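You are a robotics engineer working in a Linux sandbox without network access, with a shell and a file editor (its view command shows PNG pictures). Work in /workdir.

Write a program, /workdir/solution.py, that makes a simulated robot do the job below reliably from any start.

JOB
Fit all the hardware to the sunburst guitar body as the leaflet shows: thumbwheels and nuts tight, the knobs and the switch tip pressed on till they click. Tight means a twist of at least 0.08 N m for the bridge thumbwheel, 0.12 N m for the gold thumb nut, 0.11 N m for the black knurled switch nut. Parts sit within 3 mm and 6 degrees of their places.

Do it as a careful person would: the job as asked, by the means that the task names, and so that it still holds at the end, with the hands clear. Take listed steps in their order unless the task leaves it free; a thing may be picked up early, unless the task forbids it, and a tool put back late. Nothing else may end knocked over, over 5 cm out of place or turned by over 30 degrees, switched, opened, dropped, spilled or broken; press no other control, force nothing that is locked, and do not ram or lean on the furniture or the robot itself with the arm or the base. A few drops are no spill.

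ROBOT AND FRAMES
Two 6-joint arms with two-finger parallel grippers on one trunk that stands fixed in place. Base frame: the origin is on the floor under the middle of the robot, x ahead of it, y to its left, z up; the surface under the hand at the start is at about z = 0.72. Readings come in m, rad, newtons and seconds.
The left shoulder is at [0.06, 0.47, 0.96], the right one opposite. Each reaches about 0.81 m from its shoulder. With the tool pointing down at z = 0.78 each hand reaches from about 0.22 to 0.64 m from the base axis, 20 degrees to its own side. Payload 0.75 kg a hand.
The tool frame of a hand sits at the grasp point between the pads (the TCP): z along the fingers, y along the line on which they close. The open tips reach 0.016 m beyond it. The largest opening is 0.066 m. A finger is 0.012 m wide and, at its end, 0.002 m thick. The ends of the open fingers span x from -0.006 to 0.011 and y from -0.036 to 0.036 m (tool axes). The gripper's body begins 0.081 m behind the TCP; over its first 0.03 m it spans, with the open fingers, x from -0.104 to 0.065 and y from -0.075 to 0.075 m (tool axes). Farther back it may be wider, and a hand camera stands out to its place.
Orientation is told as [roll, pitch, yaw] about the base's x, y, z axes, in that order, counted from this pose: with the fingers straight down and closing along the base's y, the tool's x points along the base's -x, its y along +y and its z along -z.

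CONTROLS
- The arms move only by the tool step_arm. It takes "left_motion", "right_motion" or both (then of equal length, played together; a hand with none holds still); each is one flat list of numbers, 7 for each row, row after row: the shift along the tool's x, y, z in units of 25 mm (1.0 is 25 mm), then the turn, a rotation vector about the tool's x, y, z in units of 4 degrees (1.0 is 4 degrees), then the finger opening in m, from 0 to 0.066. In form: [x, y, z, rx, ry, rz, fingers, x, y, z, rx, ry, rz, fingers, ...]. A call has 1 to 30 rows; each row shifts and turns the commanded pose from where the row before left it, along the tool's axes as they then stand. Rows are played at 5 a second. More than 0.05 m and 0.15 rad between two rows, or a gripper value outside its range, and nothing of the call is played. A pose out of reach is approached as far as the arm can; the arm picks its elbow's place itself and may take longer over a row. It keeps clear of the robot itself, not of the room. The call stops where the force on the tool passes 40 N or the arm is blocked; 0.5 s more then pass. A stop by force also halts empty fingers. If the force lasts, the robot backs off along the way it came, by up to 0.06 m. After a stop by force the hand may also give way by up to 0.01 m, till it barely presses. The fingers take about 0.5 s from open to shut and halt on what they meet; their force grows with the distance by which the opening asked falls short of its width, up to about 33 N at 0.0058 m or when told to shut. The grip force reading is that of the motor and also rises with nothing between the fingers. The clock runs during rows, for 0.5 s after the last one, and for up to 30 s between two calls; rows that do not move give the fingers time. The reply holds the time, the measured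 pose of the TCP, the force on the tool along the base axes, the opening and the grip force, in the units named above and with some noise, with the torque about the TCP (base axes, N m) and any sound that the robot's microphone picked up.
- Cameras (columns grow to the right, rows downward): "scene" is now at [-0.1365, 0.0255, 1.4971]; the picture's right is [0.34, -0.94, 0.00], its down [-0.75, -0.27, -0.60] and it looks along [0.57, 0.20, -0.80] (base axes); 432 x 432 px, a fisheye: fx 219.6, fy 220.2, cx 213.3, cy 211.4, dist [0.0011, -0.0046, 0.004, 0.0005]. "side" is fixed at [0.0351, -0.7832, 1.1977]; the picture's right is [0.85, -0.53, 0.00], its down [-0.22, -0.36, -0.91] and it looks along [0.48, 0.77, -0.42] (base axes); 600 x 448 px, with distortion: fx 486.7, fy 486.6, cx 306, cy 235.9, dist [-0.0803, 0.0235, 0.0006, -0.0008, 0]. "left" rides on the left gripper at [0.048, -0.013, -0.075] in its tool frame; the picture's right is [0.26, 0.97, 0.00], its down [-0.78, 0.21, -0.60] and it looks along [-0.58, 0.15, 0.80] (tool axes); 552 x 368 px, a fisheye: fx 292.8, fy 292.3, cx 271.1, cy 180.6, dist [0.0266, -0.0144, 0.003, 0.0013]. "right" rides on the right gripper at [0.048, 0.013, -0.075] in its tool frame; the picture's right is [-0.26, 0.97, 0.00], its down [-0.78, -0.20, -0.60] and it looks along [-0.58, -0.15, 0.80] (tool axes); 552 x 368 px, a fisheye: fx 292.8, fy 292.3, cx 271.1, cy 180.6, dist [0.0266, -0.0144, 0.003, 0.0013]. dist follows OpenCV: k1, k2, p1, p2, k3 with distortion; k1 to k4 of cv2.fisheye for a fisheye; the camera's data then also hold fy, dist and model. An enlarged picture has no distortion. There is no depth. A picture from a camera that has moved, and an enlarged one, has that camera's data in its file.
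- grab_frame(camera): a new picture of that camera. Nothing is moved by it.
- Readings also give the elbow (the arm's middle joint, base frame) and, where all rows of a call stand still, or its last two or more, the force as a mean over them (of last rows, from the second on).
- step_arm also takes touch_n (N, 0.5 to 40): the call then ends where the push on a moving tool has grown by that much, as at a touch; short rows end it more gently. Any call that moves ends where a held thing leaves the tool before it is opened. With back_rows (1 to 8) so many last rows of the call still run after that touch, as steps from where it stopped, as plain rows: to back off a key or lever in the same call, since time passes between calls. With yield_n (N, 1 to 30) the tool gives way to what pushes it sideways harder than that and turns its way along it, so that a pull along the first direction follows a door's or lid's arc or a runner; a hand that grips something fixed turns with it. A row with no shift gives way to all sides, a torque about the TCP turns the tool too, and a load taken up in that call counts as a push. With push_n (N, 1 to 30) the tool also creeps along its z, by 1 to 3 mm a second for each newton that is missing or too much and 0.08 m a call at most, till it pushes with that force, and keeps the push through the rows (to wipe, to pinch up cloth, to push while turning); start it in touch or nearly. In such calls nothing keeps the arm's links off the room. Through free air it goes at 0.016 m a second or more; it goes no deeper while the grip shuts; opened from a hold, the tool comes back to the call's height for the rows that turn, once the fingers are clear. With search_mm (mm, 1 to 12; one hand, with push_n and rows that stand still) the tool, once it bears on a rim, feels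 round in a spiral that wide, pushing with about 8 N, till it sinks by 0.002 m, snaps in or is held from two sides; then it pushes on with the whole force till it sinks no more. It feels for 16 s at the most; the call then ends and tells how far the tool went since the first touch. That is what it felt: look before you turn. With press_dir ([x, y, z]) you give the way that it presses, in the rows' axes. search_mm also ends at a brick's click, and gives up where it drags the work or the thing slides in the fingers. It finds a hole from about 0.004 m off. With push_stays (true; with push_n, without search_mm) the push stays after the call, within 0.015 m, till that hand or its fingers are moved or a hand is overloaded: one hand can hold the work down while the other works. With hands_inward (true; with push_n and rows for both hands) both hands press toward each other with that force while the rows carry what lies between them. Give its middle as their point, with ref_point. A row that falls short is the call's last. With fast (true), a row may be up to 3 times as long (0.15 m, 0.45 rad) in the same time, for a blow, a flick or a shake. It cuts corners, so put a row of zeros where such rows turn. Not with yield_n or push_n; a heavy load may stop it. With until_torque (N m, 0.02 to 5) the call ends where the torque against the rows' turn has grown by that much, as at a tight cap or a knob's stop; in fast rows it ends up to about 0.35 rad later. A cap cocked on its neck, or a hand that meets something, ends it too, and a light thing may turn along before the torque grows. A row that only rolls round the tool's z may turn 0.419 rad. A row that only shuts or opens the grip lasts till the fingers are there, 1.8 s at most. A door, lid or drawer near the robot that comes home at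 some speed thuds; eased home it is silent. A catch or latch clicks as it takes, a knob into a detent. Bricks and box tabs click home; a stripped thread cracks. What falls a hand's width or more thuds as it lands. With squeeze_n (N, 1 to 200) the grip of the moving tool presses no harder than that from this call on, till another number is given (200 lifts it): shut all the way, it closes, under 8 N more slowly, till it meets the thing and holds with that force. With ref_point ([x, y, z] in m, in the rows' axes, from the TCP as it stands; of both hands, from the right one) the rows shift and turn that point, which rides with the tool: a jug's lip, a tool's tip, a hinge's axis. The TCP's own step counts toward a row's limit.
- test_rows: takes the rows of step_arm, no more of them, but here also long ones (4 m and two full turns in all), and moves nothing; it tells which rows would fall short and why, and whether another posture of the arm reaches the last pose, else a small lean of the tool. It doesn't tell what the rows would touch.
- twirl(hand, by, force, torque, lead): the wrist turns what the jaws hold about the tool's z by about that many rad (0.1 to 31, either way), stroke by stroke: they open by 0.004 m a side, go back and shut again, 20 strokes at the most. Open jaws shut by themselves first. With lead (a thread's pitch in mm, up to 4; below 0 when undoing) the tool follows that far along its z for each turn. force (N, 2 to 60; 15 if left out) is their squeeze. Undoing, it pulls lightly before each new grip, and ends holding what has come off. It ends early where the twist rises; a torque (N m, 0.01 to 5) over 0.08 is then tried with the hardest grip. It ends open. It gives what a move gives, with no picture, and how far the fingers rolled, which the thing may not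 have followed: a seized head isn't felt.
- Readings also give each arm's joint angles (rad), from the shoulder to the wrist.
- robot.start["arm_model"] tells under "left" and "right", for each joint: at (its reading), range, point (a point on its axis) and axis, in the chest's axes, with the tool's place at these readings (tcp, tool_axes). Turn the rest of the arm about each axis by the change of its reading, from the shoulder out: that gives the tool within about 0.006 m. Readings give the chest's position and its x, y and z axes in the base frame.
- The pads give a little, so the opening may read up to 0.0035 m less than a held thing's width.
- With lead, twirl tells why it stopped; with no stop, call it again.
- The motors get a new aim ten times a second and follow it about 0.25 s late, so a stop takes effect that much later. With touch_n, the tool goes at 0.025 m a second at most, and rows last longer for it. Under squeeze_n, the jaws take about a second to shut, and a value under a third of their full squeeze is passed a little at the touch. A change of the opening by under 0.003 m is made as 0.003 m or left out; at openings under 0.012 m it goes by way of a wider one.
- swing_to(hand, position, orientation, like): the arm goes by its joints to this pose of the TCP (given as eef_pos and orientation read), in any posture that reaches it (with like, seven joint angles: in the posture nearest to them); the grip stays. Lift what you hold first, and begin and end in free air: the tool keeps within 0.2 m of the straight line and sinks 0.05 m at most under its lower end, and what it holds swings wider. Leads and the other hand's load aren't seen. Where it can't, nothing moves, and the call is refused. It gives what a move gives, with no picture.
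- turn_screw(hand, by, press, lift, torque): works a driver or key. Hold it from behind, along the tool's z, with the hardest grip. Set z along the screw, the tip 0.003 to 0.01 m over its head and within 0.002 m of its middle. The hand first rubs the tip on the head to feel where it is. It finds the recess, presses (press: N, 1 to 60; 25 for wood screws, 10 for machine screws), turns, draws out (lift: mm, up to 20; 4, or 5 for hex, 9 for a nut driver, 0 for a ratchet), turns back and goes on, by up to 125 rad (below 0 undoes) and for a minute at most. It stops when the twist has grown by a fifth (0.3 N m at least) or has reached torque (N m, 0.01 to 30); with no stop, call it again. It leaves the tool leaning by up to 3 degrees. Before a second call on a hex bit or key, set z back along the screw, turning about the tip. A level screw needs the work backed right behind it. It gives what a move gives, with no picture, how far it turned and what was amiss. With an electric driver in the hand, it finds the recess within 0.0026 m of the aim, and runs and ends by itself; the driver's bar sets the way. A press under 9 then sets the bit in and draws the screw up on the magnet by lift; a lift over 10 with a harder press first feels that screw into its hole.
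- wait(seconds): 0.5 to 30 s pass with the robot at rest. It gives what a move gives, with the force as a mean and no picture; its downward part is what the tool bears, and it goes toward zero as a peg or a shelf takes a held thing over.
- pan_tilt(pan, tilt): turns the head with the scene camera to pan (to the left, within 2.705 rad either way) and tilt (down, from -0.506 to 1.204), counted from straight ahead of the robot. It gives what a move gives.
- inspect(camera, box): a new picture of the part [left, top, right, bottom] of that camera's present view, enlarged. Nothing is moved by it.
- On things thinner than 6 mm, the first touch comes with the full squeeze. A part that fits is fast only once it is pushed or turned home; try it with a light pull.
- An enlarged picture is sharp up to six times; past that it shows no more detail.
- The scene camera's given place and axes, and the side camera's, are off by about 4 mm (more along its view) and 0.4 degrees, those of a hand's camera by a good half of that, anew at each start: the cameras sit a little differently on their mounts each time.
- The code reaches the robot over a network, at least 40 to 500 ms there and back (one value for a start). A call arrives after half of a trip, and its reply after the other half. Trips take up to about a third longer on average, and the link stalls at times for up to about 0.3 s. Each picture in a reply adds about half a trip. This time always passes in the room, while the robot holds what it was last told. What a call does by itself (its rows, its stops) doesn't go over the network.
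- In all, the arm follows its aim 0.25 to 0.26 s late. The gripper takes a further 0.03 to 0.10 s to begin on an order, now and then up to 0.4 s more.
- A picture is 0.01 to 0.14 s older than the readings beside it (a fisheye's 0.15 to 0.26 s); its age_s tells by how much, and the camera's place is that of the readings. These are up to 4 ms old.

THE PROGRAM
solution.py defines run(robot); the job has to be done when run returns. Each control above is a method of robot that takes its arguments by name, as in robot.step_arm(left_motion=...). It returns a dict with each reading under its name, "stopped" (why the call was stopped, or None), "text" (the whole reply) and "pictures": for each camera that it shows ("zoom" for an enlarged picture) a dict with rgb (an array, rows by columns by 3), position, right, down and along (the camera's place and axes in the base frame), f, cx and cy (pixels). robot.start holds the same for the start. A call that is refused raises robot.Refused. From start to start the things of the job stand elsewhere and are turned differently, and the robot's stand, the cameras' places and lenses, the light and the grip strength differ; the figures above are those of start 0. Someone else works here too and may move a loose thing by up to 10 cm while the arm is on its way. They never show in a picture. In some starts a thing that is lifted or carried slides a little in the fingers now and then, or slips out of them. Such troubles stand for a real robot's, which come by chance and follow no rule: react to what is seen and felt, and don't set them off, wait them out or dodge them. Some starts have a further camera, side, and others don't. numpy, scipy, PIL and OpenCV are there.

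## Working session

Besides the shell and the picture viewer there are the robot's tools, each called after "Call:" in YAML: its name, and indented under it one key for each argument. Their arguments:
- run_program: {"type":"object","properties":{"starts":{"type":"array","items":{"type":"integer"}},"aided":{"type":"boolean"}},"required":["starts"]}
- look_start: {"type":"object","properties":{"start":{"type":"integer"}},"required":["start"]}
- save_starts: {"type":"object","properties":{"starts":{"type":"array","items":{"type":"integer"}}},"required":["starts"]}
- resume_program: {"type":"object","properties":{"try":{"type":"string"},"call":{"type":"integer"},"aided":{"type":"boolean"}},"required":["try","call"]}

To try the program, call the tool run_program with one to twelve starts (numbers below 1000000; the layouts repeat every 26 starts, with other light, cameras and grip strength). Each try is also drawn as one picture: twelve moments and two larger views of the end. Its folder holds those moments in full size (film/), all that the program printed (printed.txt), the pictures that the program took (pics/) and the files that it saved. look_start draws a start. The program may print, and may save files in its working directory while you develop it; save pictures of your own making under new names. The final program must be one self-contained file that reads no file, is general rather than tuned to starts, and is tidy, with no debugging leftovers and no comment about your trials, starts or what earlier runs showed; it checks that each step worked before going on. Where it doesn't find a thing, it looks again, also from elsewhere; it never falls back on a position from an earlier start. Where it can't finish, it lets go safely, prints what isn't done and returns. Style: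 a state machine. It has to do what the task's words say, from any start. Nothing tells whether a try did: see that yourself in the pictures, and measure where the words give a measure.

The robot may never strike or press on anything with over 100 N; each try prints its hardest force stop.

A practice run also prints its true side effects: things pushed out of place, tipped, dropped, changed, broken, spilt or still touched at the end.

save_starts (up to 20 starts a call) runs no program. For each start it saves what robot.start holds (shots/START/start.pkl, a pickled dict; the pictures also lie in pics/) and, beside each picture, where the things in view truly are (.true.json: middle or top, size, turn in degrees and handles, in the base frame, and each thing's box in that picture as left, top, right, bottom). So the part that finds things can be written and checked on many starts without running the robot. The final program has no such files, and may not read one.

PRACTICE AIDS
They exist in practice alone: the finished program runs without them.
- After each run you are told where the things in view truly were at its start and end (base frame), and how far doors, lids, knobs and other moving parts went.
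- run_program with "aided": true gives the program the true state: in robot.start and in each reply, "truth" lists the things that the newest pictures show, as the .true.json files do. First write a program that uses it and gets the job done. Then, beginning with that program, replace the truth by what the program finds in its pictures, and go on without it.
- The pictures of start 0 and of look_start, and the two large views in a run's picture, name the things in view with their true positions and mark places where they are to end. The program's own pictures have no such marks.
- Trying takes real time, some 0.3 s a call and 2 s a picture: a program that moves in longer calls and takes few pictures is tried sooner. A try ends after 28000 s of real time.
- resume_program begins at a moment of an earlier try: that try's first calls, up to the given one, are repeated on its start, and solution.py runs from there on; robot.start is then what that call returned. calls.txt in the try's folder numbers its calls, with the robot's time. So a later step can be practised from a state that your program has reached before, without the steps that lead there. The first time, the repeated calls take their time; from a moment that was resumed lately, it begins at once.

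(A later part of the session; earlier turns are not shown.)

Call:
run_program:
  starts: [61,38,33,30,56,28,29,32,35,39,36,37]

```text
start 61: the program ran to its end; ended at 849 s after 437 calls; force stops 0; side effects: none; picture: runs/021_start61/film.png
truly, at the start (base frame, m): cream twin-coil pickup middle [0.677, 0.264, 0.742], turned 146.0 degrees; pickup ring middle [0.69, 0.368, 0.733], turned -90.0 degrees; black twin-coil pickup middle [0.521, 0.263, 0.742], turned 156.0 degrees; pickup ring middle [0.534, 0.385, 0.733], turned 60.0 degrees; narrow copper coil middle [0.432, 0.252, 0.742], turned 95.0 degrees; white coil cover middle [0.419, 0.368, 0.736], turned -179.0 degrees; six-saddle bridge middle [0.67, -0.34, 0.736], turned -90.0 degrees; gold tailpiece middle [0.699, -0.397, 0.735], turned 126.0 degrees; cream switch washer middle [0.485, -0.305, 0.738], turned -90.0 degrees; barrel jack middle [0.585, -0.448, 0.743], turned -70.0 degrees; bridge thumbwheel middle [0.715, -0.298, 0.732], turned -97.0 degrees; gold thumb nut middle [0.424, -0.319, 0.735], turned -9.0 degrees; bridge thumbwheel middle [0.636, -0.3, 0.732], turned 24.0 degrees; gold thumb nut middle [0.665, -0.479, 0.735], turned -18.0 degrees; amber speed knob middle [0.496, -0.373, 0.736], turned 70.0 degrees; amber speed knob middle [0.439, -0.375, 0.736], turned 162.0 degrees
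truly, at the end (base frame, m): cream twin-coil pickup middle [0.677, 0.264, 0.742], turned 146.0 degrees; pickup ring middle [0.69, 0.368, 0.733], turned -90.0 degrees; black twin-coil pickup middle [0.521, 0.263, 0.742], turned 156.0 degrees; pickup ring middle [0.534, 0.385, 0.733], turned 60.0 degrees; narrow copper coil middle [0.432, 0.252, 0.742], turned 95.0 degrees; white coil cover middle [0.419, 0.368, 0.736], turned -179.0 degrees; six-saddle bridge middle [0.553, 0.087, 0.789], turned -85.0 degrees; gold tailpiece middle [0.699, -0.397, 0.735], turned 126.0 degrees; cream switch washer middle [0.485, -0.305, 0.738], turned -90.0 degrees; barrel jack middle [0.585, -0.448, 0.743], turned -70.0 degrees; bridge thumbwheel middle [0.59, 0.09, 0.779], turned -12.0 degrees; gold thumb nut middle [0.424, -0.319, 0.735], turned -9.0 degrees; bridge thumbwheel middle [0.516, 0.084, 0.779], turned 98.0 degrees; gold thumb nut middle [0.665, -0.479, 0.735], turned -18.0 degrees; amber speed knob middle [0.496, -0.373, 0.736], turned 70.0 degrees; amber speed knob middle [0.439, -0.375, 0.736], turned 162.0 degrees
Fitted: thumbwheel
thumbwheel: the fingers closed on 0 mm, not on 18 mm
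Fitted: thumbwheel
Fitted: bridge
All the hardware is fitted.

start 38: the program ran to its end; ended at 1236 s after 709 calls; force stops 0; side effects: gt tip is still touched; picture: runs/021_start38/film.png
truly, at the start (base frame, m): cream twin-coil pickup middle [0.613, 0.291, 0.742], turned -149.0 degrees; pickup ring middle [0.64, 0.368, 0.733], turned -90.0 degrees; black twin-coil pickup middle [0.478, 0.264, 0.742], turned 166.0 degrees; pickup ring middle [0.471, 0.363, 0.733], turned 64.0 degrees; narrow copper coil middle [0.369, 0.275, 0.742], turned 14.0 degrees; white coil cover middle [0.38, 0.37, 0.736], turned 8.0 degrees; six-saddle bridge middle [0.659, -0.318, 0.736], turned 74.0 degrees; gold tailpiece middle [0.658, -0.38, 0.735], turned 115.0 degrees; cream switch washer middle [0.435, -0.305, 0.738], turned -90.0 degrees; barrel jack middle [0.539, -0.495, 0.729], turned -163.0 degrees; bridge thumbwheel middle [0.399, -0.355, 0.732], turned -16.0 degrees; gold thumb nut middle [0.462, -0.421, 0.735], turned 99.0 degrees; bridge thumbwheel middle [0.339, -0.333, 0.723], turned 38.0 degrees; gold thumb nut middle [0.621, -0.448, 0.735], turned -64.0 degrees; amber speed knob middle [0.385, -0.305, 0.736], turned -90.0 degrees; amber speed knob middle [0.332, -0.421, 0.727], turned 14.0 degrees
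truly, at the end (base frame, m): cream twin-coil pickup middle [0.613, 0.291, 0.742], turned -149.0 degrees; pickup ring middle [0.64, 0.368, 0.733], turned -90.0 degrees; black twin-coil pickup middle [0.478, 0.264, 0.742], turned 166.0 degrees; pickup ring middle [0.471, 0.363, 0.733], turned 64.0 degrees; narrow copper coil middle [0.369, 0.275, 0.742], turned 14.0 degrees; white coil cover middle [0.38, 0.37, 0.736], turned 8.0 degrees; six-saddle bridge middle [0.518, 0.076, 0.789], turned 90.0 degrees; gold tailpiece middle [0.658, -0.38, 0.735], turned 115.0 degrees; cream switch washer middle [0.603, -0.118, 0.775], turned 7.0 degrees; barrel jack middle [0.539, -0.495, 0.729], turned -163.0 degrees; bridge thumbwheel middle [0.481, 0.077, 0.779], turned 125.0 degrees; gold thumb nut middle [0.462, -0.421, 0.735], turned 99.0 degrees; bridge thumbwheel middle [0.555, 0.076, 0.779], turned 133.0 degrees; gold thumb nut middle [0.621, -0.448, 0.735], turned -64.0 degrees; amber speed knob middle [0.385, -0.305, 0.736], turned -90.0 degrees; amber speed knob middle [0.332, -0.421, 0.727], turned 14.0 degrees
Fitted: thumbwheel
thumbwheel: the hand is held up
Fitted: thumbwheel
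Fitted: bridge
Fitted: washer
switch nut: the hand is held up
Fitted: switch nut
time up

start 33: the program ran to its end; ended at 1260 s after 636 calls; force stops 0; side effects: gt knob2 is still touched; picture: runs/021_start33/film.png
truly, at the start (base frame, m): cream twin-coil pickup middle [0.54, 0.285, 0.742], turned -90.0 degrees; pickup ring middle [0.54, 0.368, 0.733], turned -90.0 degrees; black twin-coil pickup middle [0.425, 0.285, 0.742], turned -90.0 degrees; pickup ring middle [0.416, 0.386, 0.733], turned 152.0 degrees; narrow copper coil middle [0.337, 0.285, 0.742], turned -120.0 degrees; white coil cover middle [0.255, 0.295, 0.736], turned -35.0 degrees; six-saddle bridge middle [0.434, -0.415, 0.736], turned -12.0 degrees; gold tailpiece middle [0.52, -0.415, 0.735], turned -90.0 degrees; cream switch washer middle [0.335, -0.305, 0.738], turned -90.0 degrees; barrel jack middle [0.525, -0.459, 0.743], turned -81.0 degrees; bridge thumbwheel middle [0.24, -0.296, 0.723], turned 127.0 degrees; gold thumb nut middle [0.241, -0.393, 0.726], turned -74.0 degrees; bridge thumbwheel middle [0.539, -0.35, 0.732], turned -10.0 degrees; gold thumb nut middle [0.479, -0.462, 0.735], turned 166.0 degrees; amber speed knob middle [0.285, -0.305, 0.736], turned -90.0 degrees; amber speed knob middle [0.285, -0.401, 0.736], turned -90.0 degrees
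truly, at the end (base frame, m): cream twin-coil pickup middle [0.541, 0.284, 0.742], turned -90.0 degrees; pickup ring middle [0.541, 0.367, 0.733], turned -90.0 degrees; black twin-coil pickup middle [0.426, 0.284, 0.742], turned -90.0 degrees; pickup ring middle [0.417, 0.385, 0.733], turned 152.0 degrees; narrow copper coil middle [0.338, 0.284, 0.742], turned -120.0 degrees; white coil cover middle [0.256, 0.294, 0.736], turned -35.0 degrees; six-saddle bridge middle [0.435, -0.416, 0.736], turned -12.0 degrees; gold tailpiece middle [0.427, 0.123, 0.783], turned 90.0 degrees; cream switch washer middle [0.336, -0.306, 0.738], turned -90.0 degrees; barrel jack middle [0.526, -0.46, 0.743], turned -81.0 degrees; bridge thumbwheel middle [0.24, -0.296, 0.723], turned 127.0 degrees; gold thumb nut middle [0.468, 0.123, 0.795], turned 90.0 degrees; bridge thumbwheel middle [0.54, -0.351, 0.732], turned -10.0 degrees; gold thumb nut middle [0.386, 0.124, 0.795], turned -6.0 degrees; amber speed knob middle [0.335, 0.094, 0.784], turned -135.0 degrees; amber speed knob middle [0.338, 0.024, 0.784], turned 39.0 degrees
Fitted: tailpiece
Fitted: thumb nut
Fitted: thumb nut
Fitted: amber knob
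Fitted: amber knob
Fitted: black knob
time up

start 30: the program ran to its end; ended at 1291 s after 834 calls; force stops 0; side effects: none; picture: runs/021_start30/film.png
truly, at the start (base frame, m): cream twin-coil pickup middle [0.687, 0.208, 0.742], turned 76.0 degrees; pickup ring middle [0.69, 0.318, 0.733], turned -90.0 degrees; black twin-coil pickup middle [0.534, 0.24, 0.742], turned 3.0 degrees; pickup ring middle [0.575, 0.318, 0.733], turned -90.0 degrees; narrow copper coil middle [0.461, 0.211, 0.742], turned 92.0 degrees; white coil cover middle [0.445, 0.334, 0.736], turned -113.0 degrees; six-saddle bridge middle [0.623, -0.367, 0.736], turned -94.0 degrees; gold tailpiece middle [0.67, -0.465, 0.735], turned -90.0 degrees; cream switch washer middle [0.485, -0.355, 0.738], turned -90.0 degrees; barrel jack middle [0.664, -0.521, 0.743], turned 175.0 degrees; bridge thumbwheel middle [0.638, -0.429, 0.732], turned -29.0 degrees; gold thumb nut middle [0.452, -0.415, 0.735], turned 13.0 degrees; bridge thumbwheel middle [0.696, -0.363, 0.732], turned -122.0 degrees; gold thumb nut middle [0.578, -0.493, 0.735], turned -92.0 degrees; amber speed knob middle [0.392, -0.354, 0.732], turned 68.0 degrees; amber speed knob middle [0.457, -0.456, 0.736], turned -29.0 degrees
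truly, at the end (base frame, m): cream twin-coil pickup middle [0.688, 0.207, 0.742], turned 76.0 degrees; pickup ring middle [0.691, 0.317, 0.733], turned -90.0 degrees; black twin-coil pickup middle [0.535, 0.24, 0.742], turned 3.0 degrees; pickup ring middle [0.576, 0.318, 0.733], turned -90.0 degrees; narrow copper coil middle [0.462, 0.211, 0.742], turned 92.0 degrees; white coil cover middle [0.446, 0.334, 0.736], turned -113.0 degrees; six-saddle bridge middle [0.623, -0.367, 0.736], turned -94.0 degrees; gold tailpiece middle [0.549, 0.084, 0.783], turned -86.0 degrees; cream switch washer middle [0.655, -0.148, 0.775], turned 9.0 degrees; barrel jack middle [0.664, -0.521, 0.743], turned 175.0 degrees; bridge thumbwheel middle [0.638, -0.429, 0.732], turned -29.0 degrees; gold thumb nut middle [0.589, 0.088, 0.795], turned 65.0 degrees; bridge thumbwheel middle [0.696, -0.364, 0.732], turned -122.0 degrees; gold thumb nut middle [0.507, 0.081, 0.795], turned 3.0 degrees; amber speed knob middle [0.391, -0.354, 0.732], turned 70.0 degrees; amber speed knob middle [0.457, -0.456, 0.736], turned -29.0 degrees
tailpiece: the hand is held up
Fitted: tailpiece
thumb nut: the hand is held up
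Fitted: thumb nut
thumb nut: stopped in row 12 (left hand): the held thing left the tool; the commanded pose is now the measured one
thumb nut: the hand is held up
Fitted: thumb nut
Fitted: washer
switch nut: the hand is held up
switch nut: the fingers do not get round the part
time up

start 56: the program ran to its end; ended at 1262 s after 806 calls; force stops 0; side effects: none; picture: runs/021_start56/film.png
truly, at the start (base frame, m): cream twin-coil pickup middle [0.687, 0.208, 0.742], turned 76.0 degrees; pickup ring middle [0.69, 0.318, 0.733], turned -90.0 degrees; black twin-coil pickup middle [0.534, 0.24, 0.742], turned 3.0 degrees; pickup ring middle [0.575, 0.318, 0.733], turned -90.0 degrees; narrow copper coil middle [0.461, 0.211, 0.742], turned 92.0 degrees; white coil cover middle [0.445, 0.334, 0.736], turned -113.0 degrees; six-saddle bridge middle [0.623, -0.367, 0.736], turned -94.0 degrees; gold tailpiece middle [0.67, -0.465, 0.735], turned -90.0 degrees; cream switch washer middle [0.485, -0.355, 0.738], turned -90.0 degrees; barrel jack middle [0.664, -0.521, 0.743], turned 175.0 degrees; bridge thumbwheel middle [0.638, -0.429, 0.732], turned -29.0 degrees; gold thumb nut middle [0.452, -0.415, 0.735], turned 13.0 degrees; bridge thumbwheel middle [0.696, -0.363, 0.732], turned -122.0 degrees; gold thumb nut middle [0.578, -0.493, 0.735], turned -92.0 degrees; amber speed knob middle [0.392, -0.354, 0.732], turned 68.0 degrees; amber speed knob middle [0.457, -0.456, 0.736], turned -29.0 degrees
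truly, at the end (base frame, m): cream twin-coil pickup middle [0.562, -0.127, 0.773], turned -94.0 degrees; pickup ring middle [0.569, -0.035, 0.778], turned -94.0 degrees; black twin-coil pickup middle [0.568, -0.035, 0.773], turned -94.0 degrees; pickup ring middle [0.562, -0.127, 0.778], turned 86.0 degrees; narrow copper coil middle [0.565, -0.081, 0.773], turned 86.0 degrees; white coil cover middle [0.565, -0.08, 0.782], turned 86.0 degrees; six-saddle bridge middle [0.623, -0.367, 0.736], turned -94.0 degrees; gold tailpiece middle [0.67, -0.465, 0.735], turned -90.0 degrees; cream switch washer middle [0.643, -0.178, 0.775], turned 98.0 degrees; barrel jack middle [0.664, -0.521, 0.743], turned 175.0 degrees; bridge thumbwheel middle [0.638, -0.429, 0.732], turned -29.0 degrees; gold thumb nut middle [0.452, -0.415, 0.735], turned 13.0 degrees; bridge thumbwheel middle [0.696, -0.363, 0.732], turned -122.0 degrees; gold thumb nut middle [0.578, -0.493, 0.735], turned -92.0 degrees; amber speed knob middle [0.391, -0.354, 0.732], turned 70.0 degrees; amber speed knob middle [0.457, -0.456, 0.736], turned -29.0 degrees
Fitted: black pickup
Fitted: copper coil
Fitted: cream pickup
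Fitted: pickup ring
Fitted: pickup ring
Fitted: coil cover
Fitted: washer
switch nut: the hand is held up
Fitted: switch nut
time up

start 28: the program ran to its end; ended at 915 s after 561 calls; force stops 0; side effects: none; picture: runs/021_start28/film.png
truly, at the start (base frame, m): cream twin-coil pickup middle [0.394, 0.211, 0.742], turned -151.0 degrees; pickup ring middle [0.54, 0.318, 0.733], turned -90.0 degrees; black twin-coil pickup middle [0.27, 0.254, 0.742], turned 106.0 degrees; pickup ring middle [0.425, 0.318, 0.733], turned -90.0 degrees; narrow copper coil middle [0.333, 0.256, 0.742], turned -2.0 degrees; white coil cover middle [0.544, 0.225, 0.736], turned 113.0 degrees; six-saddle bridge middle [0.52, -0.39, 0.736], turned -90.0 degrees; gold tailpiece middle [0.52, -0.465, 0.735], turned -90.0 degrees; cream switch washer middle [0.335, -0.355, 0.738], turned -90.0 degrees; barrel jack middle [0.519, -0.528, 0.743], turned -130.0 degrees; bridge thumbwheel middle [0.445, -0.355, 0.732], turned 134.0 degrees; gold thumb nut middle [0.492, -0.422, 0.735], turned -46.0 degrees; bridge thumbwheel middle [0.297, -0.416, 0.732], turned 76.0 degrees; gold thumb nut middle [0.474, -0.513, 0.735], turned -119.0 degrees; amber speed knob middle [0.336, -0.405, 0.736], turned -10.0 degrees; amber speed knob middle [0.23, -0.4, 0.727], turned -10.0 degrees
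truly, at the end (base frame, m): cream twin-coil pickup middle [0.395, 0.211, 0.742], turned -151.0 degrees; pickup ring middle [0.541, 0.318, 0.733], turned -90.0 degrees; black twin-coil pickup middle [0.271, 0.254, 0.742], turned 105.0 degrees; pickup ring middle [0.426, 0.318, 0.733], turned -90.0 degrees; narrow copper coil middle [0.334, 0.256, 0.742], turned -2.0 degrees; white coil cover middle [0.545, 0.225, 0.736], turned 113.0 degrees; six-saddle bridge middle [0.425, 0.026, 0.789], turned -91.0 degrees; gold tailpiece middle [0.521, -0.465, 0.735], turned -90.0 degrees; cream switch washer middle [0.509, -0.168, 0.775], turned -51.0 degrees; barrel jack middle [0.52, -0.528, 0.743], turned -131.0 degrees; bridge thumbwheel middle [0.462, 0.025, 0.779], turned 172.0 degrees; gold thumb nut middle [0.493, -0.422, 0.735], turned -46.0 degrees; bridge thumbwheel middle [0.388, 0.026, 0.779], turned 114.0 degrees; gold thumb nut middle [0.475, -0.513, 0.735], turned -119.0 degrees; amber speed knob middle [0.337, -0.405, 0.736], turned -10.0 degrees; amber speed knob middle [0.23, -0.4, 0.727], turned -10.0 degrees
Fitted: thumbwheel
Fitted: thumbwheel
bridge: stopped in row 6 (right hand): the held thing left the tool; the commanded pose is now the measured one
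Fitted: bridge
Fitted: washer
Fitted: switch nut
Fitted: switch tip
All the hardware is fitted.

start 29: the program ran to its end; ended at 794 s after 542 calls; force stops 0; side effects: none; picture: runs/021_start29/film.png
truly, at the start (base frame, m): cream twin-coil pickup middle [0.429, 0.526, 0.742], turned 88.0 degrees; pickup ring middle [0.607, 0.512, 0.733], turned -177.0 degrees; black twin-coil pickup middle [0.505, 0.419, 0.742], turned 50.0 degrees; pickup ring middle [0.525, 0.518, 0.733], turned -90.0 degrees; narrow copper coil middle [0.404, 0.393, 0.742], turned 82.0 degrees; white coil cover middle [0.356, 0.493, 0.736], turned -19.0 degrees; six-saddle bridge middle [0.62, -0.19, 0.736], turned -90.0 degrees; gold tailpiece middle [0.634, -0.271, 0.735], turned -81.0 degrees; cream switch washer middle [0.435, -0.155, 0.738], turned -90.0 degrees; barrel jack middle [0.468, -0.28, 0.743], turned -170.0 degrees; bridge thumbwheel middle [0.611, -0.151, 0.732], turned 114.0 degrees; gold thumb nut middle [0.464, -0.243, 0.735], turned -177.0 degrees; bridge thumbwheel middle [0.585, -0.224, 0.732], turned -160.0 degrees; gold thumb nut middle [0.358, -0.305, 0.735], turned -137.0 degrees; amber speed knob middle [0.385, -0.155, 0.736], turned -90.0 degrees; amber speed knob middle [0.539, -0.174, 0.736], turned -133.0 degrees
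truly, at the end (base frame, m): cream twin-coil pickup middle [0.429, 0.526, 0.742], turned 88.0 degrees; pickup ring middle [0.607, 0.512, 0.733], turned -177.0 degrees; black twin-coil pickup middle [0.505, 0.419, 0.742], turned 50.0 degrees; pickup ring middle [0.525, 0.518, 0.733], turned -90.0 degrees; narrow copper coil middle [0.404, 0.393, 0.742], turned 82.0 degrees; white coil cover middle [0.356, 0.493, 0.736], turned -19.0 degrees; six-saddle bridge middle [0.62, -0.19, 0.736], turned -90.0 degrees; gold tailpiece middle [0.634, -0.271, 0.735], turned -81.0 degrees; cream switch washer middle [0.564, 0.05, 0.775], turned -90.0 degrees; barrel jack middle [0.468, -0.28, 0.743], turned -170.0 degrees; bridge thumbwheel middle [0.611, -0.151, 0.732], turned 114.0 degrees; gold thumb nut middle [0.464, -0.243, 0.735], turned -177.0 degrees; bridge thumbwheel middle [0.585, -0.224, 0.732], turned -160.0 degrees; gold thumb nut middle [0.358, -0.305, 0.735], turned -137.0 degrees; amber speed knob middle [0.385, -0.155, 0.736], turned -90.0 degrees; amber speed knob middle [0.539, -0.174, 0.736], turned -133.0 degrees
Fitted: washer
switch nut: the hand is held up
switch nut: the fingers closed on 1 mm, not on 16 mm
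switch nut: the part has left the fingers
switch nut: the hand is held up
switch nut: the part has left the fingers
switch nut: the hand is held up
switch nut: the part has left the fingers
Fitted: switch nut
switch tip: stopped in row 3 (right hand): the held thing left the tool; the commanded pose is now the measured one
switch tip: stopped in row 3 (left hand): the held thing left the tool; the commanded pose is now the measured one
Fitted: switch tip
All the hardware is fitted.

start 32: the program ran to its end; ended at 1431 s after 699 calls; force stops 0; side effects: none; picture: runs/021_start32/film.png
truly, at the start (base frame, m): cream twin-coil pickup middle [0.618, 0.382, 0.742], turned -69.0 degrees; pickup ring middle [0.572, 0.46, 0.733], turned 79.0 degrees; black twin-coil pickup middle [0.525, 0.385, 0.742], turned -90.0 degrees; pickup ring middle [0.458, 0.48, 0.733], turned -11.0 degrees; narrow copper coil middle [0.366, 0.366, 0.742], turned -106.0 degrees; white coil cover middle [0.389, 0.45, 0.736], turned 8.0 degrees; six-saddle bridge middle [0.62, -0.24, 0.736], turned -90.0 degrees; gold tailpiece middle [0.638, -0.321, 0.735], turned -30.0 degrees; cream switch washer middle [0.435, -0.205, 0.738], turned -90.0 degrees; barrel jack middle [0.548, -0.344, 0.743], turned -79.0 degrees; bridge thumbwheel middle [0.466, -0.249, 0.732], turned 171.0 degrees; gold thumb nut middle [0.341, -0.224, 0.726], turned 48.0 degrees; bridge thumbwheel middle [0.492, -0.286, 0.732], turned -177.0 degrees; gold thumb nut middle [0.503, -0.357, 0.735], turned 35.0 degrees; amber speed knob middle [0.582, -0.199, 0.736], turned -174.0 degrees; amber speed knob middle [0.402, -0.264, 0.736], turned -57.0 degrees
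truly, at the end (base frame, m): cream twin-coil pickup middle [0.618, 0.382, 0.742], turned -69.0 degrees; pickup ring middle [0.572, 0.46, 0.733], turned 79.0 degrees; black twin-coil pickup middle [0.525, 0.385, 0.742], turned -90.0 degrees; pickup ring middle [0.458, 0.48, 0.733], turned -11.0 degrees; narrow copper coil middle [0.366, 0.367, 0.742], turned -106.0 degrees; white coil cover middle [0.389, 0.45, 0.736], turned 8.0 degrees; six-saddle bridge middle [0.62, -0.24, 0.736], turned -90.0 degrees; gold tailpiece middle [0.638, -0.321, 0.735], turned -30.0 degrees; cream switch washer middle [0.594, -0.029, 0.775], turned 29.0 degrees; barrel jack middle [0.548, -0.344, 0.743], turned -79.0 degrees; bridge thumbwheel middle [0.466, -0.249, 0.732], turned 171.0 degrees; gold thumb nut middle [0.341, -0.224, 0.726], turned 48.0 degrees; bridge thumbwheel middle [0.492, -0.286, 0.732], turned -177.0 degrees; gold thumb nut middle [0.503, -0.357, 0.735], turned 35.0 degrees; amber speed knob middle [0.582, -0.199, 0.736], turned -174.0 degrees; amber speed knob middle [0.402, -0.264, 0.736], turned -57.0 degrees
Fitted: washer
switch nut: the part has left the fingers
switch nut: the part has left the fingers
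Fitted: switch nut
time up

start 35: the program ran to its end; ended at 1211 s after 864 calls; force stops 0; side effects: gt tip is still touched; picture: runs/021_start35/film.png
truly, at the start (base frame, m): cream twin-coil pickup middle [0.677, 0.264, 0.742], turned 146.0 degrees; pickup ring middle [0.69, 0.368, 0.733], turned -90.0 degrees; black twin-coil pickup middle [0.521, 0.263, 0.742], turned 156.0 degrees; pickup ring middle [0.534, 0.385, 0.733], turned 60.0 degrees; narrow copper coil middle [0.432, 0.252, 0.742], turned 96.0 degrees; white coil cover middle [0.419, 0.368, 0.736], turned -179.0 degrees; six-saddle bridge middle [0.67, -0.34, 0.736], turned -90.0 degrees; gold tailpiece middle [0.699, -0.397, 0.735], turned 126.0 degrees; cream switch washer middle [0.485, -0.305, 0.738], turned -90.0 degrees; barrel jack middle [0.585, -0.448, 0.743], turned -69.0 degrees; bridge thumbwheel middle [0.715, -0.298, 0.732], turned -97.0 degrees; gold thumb nut middle [0.424, -0.319, 0.735], turned -9.0 degrees; bridge thumbwheel middle [0.636, -0.3, 0.732], turned 24.0 degrees; gold thumb nut middle [0.665, -0.479, 0.735], turned -18.0 degrees; amber speed knob middle [0.496, -0.373, 0.736], turned 70.0 degrees; amber speed knob middle [0.439, -0.375, 0.736], turned 162.0 degrees
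truly, at the end (base frame, m): cream twin-coil pickup middle [0.572, -0.069, 0.773], turned 89.0 degrees; pickup ring middle [0.573, -0.068, 0.778], turned 89.0 degrees; black twin-coil pickup middle [0.574, 0.022, 0.773], turned -91.0 degrees; pickup ring middle [0.574, 0.022, 0.778], turned 89.0 degrees; narrow copper coil middle [0.573, -0.023, 0.773], turned -91.0 degrees; white coil cover middle [0.574, -0.023, 0.782], turned 89.0 degrees; six-saddle bridge middle [0.671, -0.34, 0.736], turned -90.0 degrees; gold tailpiece middle [0.7, -0.397, 0.735], turned 126.0 degrees; cream switch washer middle [0.658, -0.115, 0.775], turned -106.0 degrees; barrel jack middle [0.586, -0.448, 0.743], turned -69.0 degrees; bridge thumbwheel middle [0.716, -0.298, 0.732], turned -97.0 degrees; gold thumb nut middle [0.425, -0.319, 0.735], turned -9.0 degrees; bridge thumbwheel middle [0.637, -0.3, 0.732], turned 24.0 degrees; gold thumb nut middle [0.666, -0.479, 0.735], turned -17.0 degrees; amber speed knob middle [0.497, -0.373, 0.736], turned 70.0 degrees; amber speed knob middle [0.44, -0.375, 0.736], turned 162.0 degrees
Fitted: black pickup
Fitted: copper coil
cream pickup: stopped in row 4 (right hand): the held thing left the tool; the commanded pose is now the measured one
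Fitted: cream pickup
Fitted: pickup ring
Fitted: pickup ring
Fitted: coil cover
Fitted: washer
Fitted: switch nut
switch tip: the part does not find its seat
time up

start 39: the program ran to its end; ended at 1291 s after 613 calls; force stops 1, the hardest at 40 N; side effects: none; picture: runs/021_start39/film.png
truly, at the start (base frame, m): cream twin-coil pickup middle [0.563, 0.253, 0.742], turned -126.0 degrees; pickup ring middle [0.59, 0.368, 0.733], turned -90.0 degrees; black twin-coil pickup middle [0.452, 0.296, 0.742], turned 75.0 degrees; pickup ring middle [0.475, 0.368, 0.733], turned -90.0 degrees; narrow copper coil middle [0.323, 0.283, 0.742], turned 69.0 degrees; white coil cover middle [0.336, 0.386, 0.736], turned 43.0 degrees; six-saddle bridge middle [0.592, -0.327, 0.736], turned -88.0 degrees; gold tailpiece middle [0.57, -0.415, 0.735], turned -90.0 degrees; cream switch washer middle [0.385, -0.305, 0.738], turned -90.0 degrees; barrel jack middle [0.419, -0.494, 0.729], turned 167.0 degrees; bridge thumbwheel middle [0.373, -0.342, 0.732], turned 161.0 degrees; gold thumb nut middle [0.599, -0.362, 0.735], turned 103.0 degrees; bridge thumbwheel middle [0.287, -0.385, 0.723], turned -81.0 degrees; gold thumb nut middle [0.474, -0.445, 0.735], turned -42.0 degrees; amber speed knob middle [0.528, -0.37, 0.736], turned 87.0 degrees; amber speed knob middle [0.335, -0.401, 0.736], turned -90.0 degrees
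truly, at the end (base frame, m): cream twin-coil pickup middle [0.563, 0.253, 0.742], turned -126.0 degrees; pickup ring middle [0.59, 0.368, 0.733], turned -90.0 degrees; black twin-coil pickup middle [0.452, 0.296, 0.742], turned 75.0 degrees; pickup ring middle [0.475, 0.368, 0.733], turned -90.0 degrees; narrow copper coil middle [0.323, 0.283, 0.742], turned 69.0 degrees; white coil cover middle [0.336, 0.386, 0.736], turned 44.0 degrees; six-saddle bridge middle [0.593, -0.327, 0.736], turned -88.0 degrees; gold tailpiece middle [0.469, 0.128, 0.783], turned 92.0 degrees; cream switch washer middle [0.564, -0.107, 0.775], turned -43.0 degrees; barrel jack middle [0.419, -0.494, 0.729], turned 167.0 degrees; bridge thumbwheel middle [0.374, -0.342, 0.732], turned 161.0 degrees; gold thumb nut middle [0.509, 0.13, 0.795], turned -60.0 degrees; bridge thumbwheel middle [0.287, -0.385, 0.723], turned -81.0 degrees; gold thumb nut middle [0.427, 0.127, 0.795], turned 148.0 degrees; amber speed knob middle [0.529, -0.37, 0.736], turned 87.0 degrees; amber speed knob middle [0.336, -0.401, 0.736], turned -90.0 degrees
Fitted: tailpiece
Fitted: thumb nut
Fitted: thumb nut
Fitted: washer
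switch nut: the hand is held up
switch nut: stopped in row 5 (right hand): the force on the tool passed its limit at 40 N (the readings are from after the stop); the commanded pose is now the measured one
time up

start 36: the program ran to its end; ended at 1282 s after 756 calls; force stops 1, the hardest at 40 N; side effects: none; picture: runs/021_start36/film.png
truly, at the start (base frame, m): cream twin-coil pickup middle [0.516, 0.392, 0.742], turned -91.0 degrees; pickup ring middle [0.54, 0.468, 0.733], turned -90.0 degrees; black twin-coil pickup middle [0.398, 0.362, 0.742], turned -81.0 degrees; pickup ring middle [0.403, 0.47, 0.733], turned 166.0 degrees; narrow copper coil middle [0.323, 0.407, 0.742], turned 174.0 degrees; white coil cover middle [0.267, 0.379, 0.736], turned 42.0 degrees; six-saddle bridge middle [0.483, -0.262, 0.736], turned -112.0 degrees; gold tailpiece middle [0.52, -0.315, 0.735], turned -90.0 degrees; cream switch washer middle [0.335, -0.205, 0.738], turned -90.0 degrees; barrel jack middle [0.337, -0.366, 0.743], turned -168.0 degrees; bridge thumbwheel middle [0.409, -0.251, 0.732], turned 102.0 degrees; gold thumb nut middle [0.238, -0.265, 0.726], turned -126.0 degrees; bridge thumbwheel middle [0.447, -0.208, 0.732], turned -12.0 degrees; gold thumb nut middle [0.299, -0.333, 0.735], turned -27.0 degrees; amber speed knob middle [0.285, -0.205, 0.736], turned -90.0 degrees; amber speed knob middle [0.229, -0.199, 0.732], turned -88.0 degrees
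truly, at the end (base frame, m): cream twin-coil pickup middle [0.516, 0.392, 0.742], turned -91.0 degrees; pickup ring middle [0.54, 0.468, 0.733], turned -90.0 degrees; black twin-coil pickup middle [0.398, 0.361, 0.742], turned -81.0 degrees; pickup ring middle [0.403, 0.469, 0.733], turned 166.0 degrees; narrow copper coil middle [0.323, 0.406, 0.742], turned 174.0 degrees; white coil cover middle [0.267, 0.378, 0.736], turned 42.0 degrees; six-saddle bridge middle [0.483, -0.262, 0.736], turned -112.0 degrees; gold tailpiece middle [0.52, -0.315, 0.735], turned -90.0 degrees; cream switch washer middle [0.509, -0.02, 0.775], turned -128.0 degrees; barrel jack middle [0.332, 0.256, 0.77], turned -117.0 degrees; bridge thumbwheel middle [0.409, -0.252, 0.732], turned 102.0 degrees; gold thumb nut middle [0.238, -0.265, 0.726], turned -126.0 degrees; bridge thumbwheel middle [0.447, -0.208, 0.732], turned -12.0 degrees; gold thumb nut middle [0.299, -0.334, 0.735], turned -27.0 degrees; amber speed knob middle [0.333, 0.119, 0.784], turned -139.0 degrees; amber speed knob middle [0.329, 0.189, 0.784], turned -135.0 degrees
Fitted: amber knob
Fitted: amber knob
Fitted: black knob
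Fitted: black knob
Fitted: jack
Fitted: washer
switch nut: the part has left the fingers
switch nut: the fingers closed on 4 mm, not on 16 mm
Not done: switch nut, switch tip
switch tip: stopped in row 3 (right hand): the force on the tool passed its limit at 40 N (the readings are from after the stop); the commanded pose is now the measured one
Fitted: switch tip
All the hardware is fitted.

start 37: the program ran to its end; ended at 730 s after 432 calls; force stops 0; side effects: none; picture: runs/021_start37/film.png
truly, at the start (base frame, m): cream twin-coil pickup middle [0.678, 0.265, 0.742], turned -65.0 degrees; pickup ring middle [0.69, 0.368, 0.733], turned -90.0 degrees; black twin-coil pickup middle [0.407, 0.268, 0.742], turned -103.0 degrees; pickup ring middle [0.575, 0.368, 0.733], turned -90.0 degrees; narrow copper coil middle [0.491, 0.284, 0.742], turned -150.0 degrees; white coil cover middle [0.46, 0.368, 0.736], turned -90.0 degrees; six-saddle bridge middle [0.615, -0.332, 0.736], turned 0.0 degrees; gold tailpiece middle [0.67, -0.415, 0.735], turned -90.0 degrees; cream switch washer middle [0.485, -0.305, 0.738], turned -90.0 degrees; barrel jack middle [0.552, -0.473, 0.743], turned -55.0 degrees; bridge thumbwheel middle [0.475, -0.338, 0.732], turned -42.0 degrees; gold thumb nut middle [0.704, -0.297, 0.735], turned 34.0 degrees; bridge thumbwheel middle [0.448, -0.406, 0.732], turned 107.0 degrees; gold thumb nut middle [0.597, -0.451, 0.735], turned 152.0 degrees; amber speed knob middle [0.403, -0.315, 0.736], turned -15.0 degrees; amber speed knob middle [0.404, -0.427, 0.736], turned 60.0 degrees
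truly, at the end (base frame, m): cream twin-coil pickup middle [0.678, 0.265, 0.742], turned -65.0 degrees; pickup ring middle [0.69, 0.368, 0.733], turned -90.0 degrees; black twin-coil pickup middle [0.407, 0.268, 0.742], turned -103.0 degrees; pickup ring middle [0.575, 0.368, 0.733], turned -90.0 degrees; narrow copper coil middle [0.491, 0.284, 0.742], turned -150.0 degrees; white coil cover middle [0.46, 0.368, 0.736], turned -90.0 degrees; six-saddle bridge middle [0.561, 0.084, 0.789], turned -87.0 degrees; gold tailpiece middle [0.67, -0.415, 0.735], turned -90.0 degrees; cream switch washer middle [0.485, -0.305, 0.738], turned -90.0 degrees; barrel jack middle [0.552, -0.473, 0.743], turned -55.0 degrees; bridge thumbwheel middle [0.598, 0.086, 0.779], turned 4.0 degrees; gold thumb nut middle [0.704, -0.297, 0.735], turned 34.0 degrees; bridge thumbwheel middle [0.524, 0.082, 0.779], turned -174.0 degrees; gold thumb nut middle [0.597, -0.451, 0.735], turned 152.0 degrees; amber speed knob middle [0.403, -0.315, 0.736], turned -15.0 degrees; amber speed knob middle [0.404, -0.427, 0.736], turned 59.0 degrees
thumbwheel: the hand is held up
Fitted: thumbwheel
Fitted: thumbwheel
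Fitted: bridge
All the hardware is fitted.
```

```bash
cd /workdir && cat > dev/sum.py <<'EOF'
import sys,glob,re
for d in sorted(glob.glob('/workdir/runs/%s_start*'%sys.argv[1])):
    try: L=open(d+'/log.txt',errors='ignore').read().split('\n')
    except FileNotFoundError: continue
    t=0;last=(0,0,0,0);out=[];taps=0;mis=0;name='survey'
    for l in L:
        m=re.match(r'[LR] t ([\d.]+)',l)
        if m: t=float(m[1])
        if l.startswith('MISHAP'): mis+=1
        m=re.match(r'STATE (\w+) (.*?) ?tries \d+ real ([\d.e+-]+) cpu ([\d.e+-]+) pic (\d+)',l)
        if m:
            now=(t,float(m[3]),float(m[4]),int(m[5])); name=m[2] or 'survey'
            if m[1]=='NEXT':
                out.append('%s %d/%d%s'%(''.join(w[:3] for w in name.split()),now[0]-last[0],now[3]-last[3],'!%d'%mis if mis else '')); last=now; mis=0
    print(d.split('start')[1],'t %d real %d cpu %d pics %d:'%(t,*now[1:]),', '.join(out),'| at',name if t>last[0]+30 else '', '!%d'%mis if mis else '')
EOF
python3 dev/sum.py 021
```

```text
28 t 915 real 2775 cpu 58 pics 201: sur 99/30, thu 189/34, thu 198/34, bri 69/27!1, was 31/15, swinut 263/38, switip 58/23 | at  
29 t 794 real 2263 cpu 50 pics 160: sur 99/30, was 100/26, swinut 495/82!7, switip 90/22!2 | at  
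30 t 1287 real 2880 cpu 75 pics 229: sur 98/30, tai 133/32!1, thunut 317/60!1, thunut 384/62!2, was 50/21 | at switch nut !2
32 t 1421 real 3297 cpu 265 pics 242: sur 127/30, was 92/17, swinut 608/63!2 | at switch tip 
33 t 1257 real 3226 cpu 60 pics 219: sur 124/30, tai 139/29, thunut 359/45, thunut 368/47, ambkno 63/17, ambkno 58/19, blakno 70/21 | at black knob 
35 t 1209 real 3134 cpu 105 pics 302: sur 100/30, blapic 73/17, copcoi 74/24, crepic 121/37!1, picrin 49/20, picrin 79/24, coicov 101/30, was 36/15, swinut 399/58 | at switch tip !1
36 t 1282 real 2661 cpu 151 pics 306: sur 116/30, ambkno 106/23, ambkno 129/31, blakno 59/17, blakno 102/26, jac 90/24, was 45/13, swinut 511/112!2, switip 114/30!1 | at  
37 t 730 real 1880 cpu 46 pics 144: sur 102/30, thu 269/47!1, thu 270/43, bri 80/24 | at  
38 t 1231 real 3188 cpu 83 pics 217: sur 115/30, thu 250/39, thu 281/48!1, bri 95/26, was 54/17, swinut 372/48!1 | at switch tip 
39 t 1289 real 2777 cpu 64 pics 179: sur 119/30, tai 127/26, thunut 360/42, thunut 349/42, was 43/13 | at switch nut !2
56 t 1250 real 3307 cpu 163 pics 305: sur 99/30, blapic 106/26, copcoi 85/28, crepic 89/24, picrin 89/27, picrin 87/26, coicov 93/28, was 46/23, swinut 357/49!1 | at switch tip 
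61 t 849 real 1953 cpu 49 pics 145: sur 128/30, thu 301/47, thu 304/44!1, bri 105/24 | at  
```

```bash
cd /workdir && for s in 38 37 30; do echo == $s; grep -a -B7 "MISHAP.*held up" runs/021_start$s/log.txt | grep -av "^picture\|^--" | sed 's/  */ /g' | cut -c1-150 | head -44; done
```

```text
== 38
L t 530 rows 0 touch F [ 6.2 -6.6 4.3] Mz 0.03 gap 17.5 grip 32.8 
L t 534 rows 13 touch [ 0.1 1.7 1.4 -1.9 -4.4 15.5] F [-10.6 8.2 5.3] Mz 0.03 gap 16.7 grip 33.2 {'until_torque': 0.11} 
STROKE 101 of 102 free turns 1.70 strain 0 z 3.62 seen [4.2 4.7 4.2]
L t 536 rows 0 touch F [-7.1 5.1 1.7] Mz 0.03 gap 26.6 grip 0 
L t 539 rows 13 miss [-1.5 0.2 -1.7 4.6 2. -4.1] F [-8.6 8.4 1.4] Mz -0.05 gap 26.6 grip 0 {'fast': False} 
L t 540 rows 1 miss [ 0.4 0.7 -1.7 -3.1 1.5 2.9] F [-1.6 2.2 0.9] Mz 0.03 gap 26.6 grip 0.1 
L t 542 rows 1 miss [ 1.1 -1.3 4.4 -7.9 -4.3 -0.9] F [ 8.3 -7. -2.2] Mz 0.04 gap 26.6 grip 0.1 
MISHAP SCREW the hand is held up
 update 188 doubt 1.54 hw 0.45/1154 fit 0.77/343 body 0.17/185 by [-0. 0.1 -0.1] [-0. -0. -0.]
 update 188 doubt 1.54 hw 0.44/1154 fit 0.77/343 by [-0. 0.1 -0.1] [ 0. -0. 0.]
 update 188 doubt 15.5 part 0.61/1021 by [-0.1 -0.4 0.1] [-0. 0. -0.]
NUT [-0.1 -0.1 4.9] q 0.791
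R t 980 rows 1 miss [-0.7 -0.4 -1.8 -0.7 1.4 3.3] F [13.8 4.8 -4.5] Mz 0.11 gap 24.7 grip 0 
R t 981 rows 1 miss [ 2.9 0.6 4.7 4.8 -6.8 -7.2] F [-0.4 0. -3.1] Mz -0.10 gap 24.7 grip 0 
MISHAP SCREW the hand is held up
== 37
L t 215 rows 6 miss [ 0.1 0.1 0. 1.9 0.4 -3.6] F [-3.8 4.6 1. ] Mz 0.00 gap 26.7 grip 0 
 update 56 doubt 13.7 fit 0.81/387 by [1.1 0.4 1.3] [-0.1 -0.1 0.1]
 update 56 doubt 3.26 part 0.67/844 by [-1.8 -0.4 1.4] [ 0.5 -0.2 -0.1]
grasp miss [0.3 0.7 6.2]
L t 216 rows 1 miss [-0.1 1.9 -5. 5.5 1.3 0.5] F [ 4.1 -4.1 1.8] Mz 0.05 gap 26.7 grip 0 
L t 218 rows 1 miss [ 1.3 -1.3 4.7 -8.2 -5. 3.4] F [ 1.4 -1.4 -3.9] Mz -0.04 gap 26.7 grip 0.1 
MISHAP REGRIP the hand is held up
== 30
R t 141 rows 5 miss [ 0.1 -0.8 0.7 -1.7 -2.3 4.6] F [ 2. -0.4 1.3] Mz 0.02 gap 31 grip 0 
 update 33 doubt 4 board 0.43/231 by [0.4 0.4 0.5] [ 0. -0.1 0. ]
 update 33 doubt 3.07 part 0.80/1891 by [-0.2 -0.1 -0.1] [ 0.1 0.1 -0. ]
grasp miss [ 0.1 -1. 9.3]
R t 142 rows 2 miss [ 0. 0.3 -1.1 1.9 -1.8 -2.2] F [-9.2 0. 2. ] Mz 0.00 gap 31 grip 0.1 
R t 143 rows 1 miss [ 2.4 -0.5 5. -2.2 -2. 3.5] F [-2.3 -0.6 -2.8] Mz -0.03 gap 31 grip 0.1 
MISHAP PICK the hand is held up
L t 324 rows 1 miss [ 0.1 -0.6 -1.4 -0.9 -0.5 -1.1] F [ 7.5 -7.4 -0.9] Mz 0.09 gap 23.8 grip 0 
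 update 85 doubt 17.1 hw 0.91/1419 by [-0.2 0.3 0. ] [0. 0. 0.]
 update 85 doubt 4.8 part 0.82/1382 by [ 0. 0. -0.] [ 0.1 -0.2 -0. ]
grasp miss [ 0.2 -0.8 -1.3]
L t 325 rows 1 miss [-1.4 1.5 0.6 9.5 7.8 -1.6] F [ 0.5 -1. -3.6] Mz -0.03 gap 23.8 grip 0.1 
L t 326 rows 1 miss [-0.9 0.1 -4.5 -0.2 2.4 -4.6] F [ 6.5 -7.3 -1. ] Mz 0.06 gap 23.8 grip 0 
MISHAP REGRIP the hand is held up
 update 172 doubt 2.05 hw 0.91/1076 by [-0. -0. 0.] [ 0. -0. -0.]
 update 172 doubt 14.6 part 0.69/1024 by [-0.9 0.3 -0.1] [-0.7 -1. 0.1]
NUT [-0.3 0.1 15.4] q 0.713
L t 875 rows 1 miss [-0.3 2. -0.4 8.6 3.1 6.1] F [-7.3 7. 0.9] Mz -0.04 gap 24 grip 0 
L t 876 rows 1 miss [-0.3 -1.6 -0.1 -3.1 1.1 -7. ] F [ 3.1 -2.9 -2. ] Mz 0.07 gap 24 grip 0 
L t 877 rows 1 miss [-1.3 0.4 -1.5 1.5 4.5 1. ] F [ 4.3 -3.7 -4.3] Mz -0.01 gap 24 grip 0.1 
L t 878 rows 1 miss [ 2.7 -1.4 5.6 -4. -10.8 -1.7] F [ 0.7 -1.1 -2. ] Mz 0.04 gap 24 grip 0 
MISHAP SCREW the hand is held up
 update 220 doubt 20.5 hw 0.61/1481 fit 0.77/324 body 0.49/317 board 0.37/165 by [-0.9 1. 0.1] [0.1 0.1 0.1]
 update 220 doubt 3.01 part 0.55/1114 by [-0.6 0.4 0.4] [-0.3 0. 0. ]
 update 220 doubt 35.2 part 0.56/1120 by [-1.1 0.5 0.6] [-0.7 0.3 -0. ]
grasp miss [1.5 0. 9.3]
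R t 1026 rows 2 miss [-1.9 -0.5 -4.8 -4.3 7.4 3.5] F [-10.5 -3. 2.1] Mz -0.11 gap 24.5 grip 0.1 
R t 1027 rows 1 miss [ 1.7 1.1 4.8 8.1 -6.3 -1.8] F [11.4 3.6 -4. ] Mz 0.10 gap 24.5 grip 0.1 
MISHAP REGRIP the hand is held up
```

```bash
cd /workdir && ls runs/021_start30 | head; sed -n 100,104p runs/021_start30/calls.txt | cut -c1-400; ls runs/020* | head -20; ls dev; 
```

```text
calls.txt
film
film.png
log.txt
o
pics
printed.txt
solution.py
v
100 176.8 s step_arm
101 176.9 s grab_frame
102 178.8 s step_arm
103 178.8 s grab_frame
104 180.5 s step_arm
runs/020_start26:
calls.txt
data.pkl
film
film.png
log.txt
pics
printed.txt
solution.py

runs/020_start27:
calls.txt
data.pkl
film
film.png
log.txt
pics
printed.txt
solution.py

ba0.py
base0.py
build.py
cam.py
det.py
dete.py
exp.py
exp2.py
exp3.py
go.sh
hits.py
hooks.py
j1.py
j2.py
j3.py
j4.py
kfit.py
kin.py
lag.py
lg.sh
lib.py
mk.sh
mont.py
mstat.py
plan.py
sel.pkl
shapefit.py
sub.py
sum.py
v.py
v0.py
```

```bash
cd /workdir && python3 - <<'EOF'
import re,glob,numpy as np
for d in sorted(glob.glob('runs/021_start*')):
    rows=[]
    for l in open(d+'/log.txt',errors='ignore'):
        m=re.match(r'([LR]) t ([\d.]+) rows (\d+) miss \[([^\]]*)\]',l)
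        if m: rows.append((m[1]=='L',int(m[3]),*map(float,m[4].split())))
    r=np.array(rows); out=d[-2:]
    for side in (0,1):
      for name,k in (('1row',r[:,1]==1),('2-4',(r[:,1]>1)&(r[:,1]<5)),('5+',r[:,1]>=5)):
        k=k&(r[:,0]==side)
        if k.sum()>8: out+=' %s %s n%d %s'%('RL'[side],name,k.sum(),np.round(np.sqrt((r[k,2:5]**2).mean(0)),1))
    print(out)
EOF
```

```text
28 R 1row n43 [1.1 1.  1.2] R 2-4 n27 [0.7 0.9 1.9] R 5+ n77 [ 2.3 11.9  3.2] L 1row n31 [0.6 0.9 1.3] L 5+ n31 [2.  2.  3.1]
29 R 1row n14 [1.1 0.7 0.9] R 5+ n36 [5.7 2.1 3. ] L 1row n76 [0.9 0.9 2. ] L 2-4 n27 [0.8 1.  1.4] L 5+ n79 [1.8 1.5 2.5]
30 R 1row n61 [0.8 0.6 1.6] R 2-4 n12 [0.9 0.6 1.6] R 5+ n81 [1.4 2.1 2.9] L 1row n96 [1.  0.9 1.8] L 2-4 n27 [1.  0.9 1.4] L 5+ n96 [1.8 2.2 2.8]
32 R 1row n139 [1.  1.2 1.7] R 2-4 n27 [1.2 1.5 2.1] R 5+ n138 [1.2 1.6 2.4] L 5+ n12 [1.8 2.  2.6]
33 R 1row n31 [1.1 0.8 1.5] R 2-4 n17 [0.9 0.8 1.2] R 5+ n63 [2.4 2.6 2.8] L 1row n54 [1.1 1.1 1.3] L 2-4 n19 [1.  0.9 1.5] L 5+ n56 [2.  2.  2.9]
35 R 1row n73 [0.7 0.9 1. ] R 2-4 n53 [0.6 0.8 1.4] R 5+ n119 [7.3 6.8 2. ] L 1row n24 [0.7 0.8 1. ] L 2-4 n17 [1.  0.9 1.2] L 5+ n60 [ 3.6 17.7  3.2]
36 R 1row n72 [0.7 0.7 1. ] R 2-4 n27 [1.  0.9 1.1] R 5+ n117 [2.7 2.5 2.5] L 1row n56 [0.6 0.7 0.9] L 2-4 n13 [0.5 0.5 1. ] L 5+ n65 [1.5 1.7 2.4]
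37 R 1row n13 [1.2 0.9 1.1] R 5+ n36 [2.1 2.8 2.7] L 1row n40 [0.8 0.8 1.4] L 2-4 n16 [0.6 0.7 1. ] L 5+ n63 [1.4 1.7 1.9]
38 R 1row n64 [0.9 0.8 1.7] R 2-4 n21 [0.8 0.9 1.3] R 5+ n82 [1.2 1.7 2.4] L 1row n46 [0.8 0.7 1.5] L 2-4 n17 [0.8 0.7 1.2] L 5+ n56 [2.1 2.5 2. ]
39 R 1row n35 [0.7 0.7 2. ] R 2-4 n19 [1.3 1.1 2.7] R 5+ n60 [1.5 1.9 2.5] L 1row n56 [0.9 0.9 1.6] L 2-4 n29 [1.  1.  1.5] L 5+ n54 [1.8 1.6 2.6]
56 R 1row n89 [0.7 0.7 1.3] R 2-4 n34 [0.8 0.7 1.6] R 5+ n121 [ 2.7 16.1  5.1] L 1row n29 [1.  0.7 1.2] L 2-4 n11 [1.1 0.8 1.2] L 5+ n63 [13.4 12.7  4.3]
61 R 1row n21 [0.6 0.6 1.3] R 5+ n36 [1.5 2.1 2.4] L 1row n43 [0.6 0.8 1.7] L 2-4 n25 [0.6 0.9 1.3] L 5+ n56 [1.5 1.7 1.8]
```

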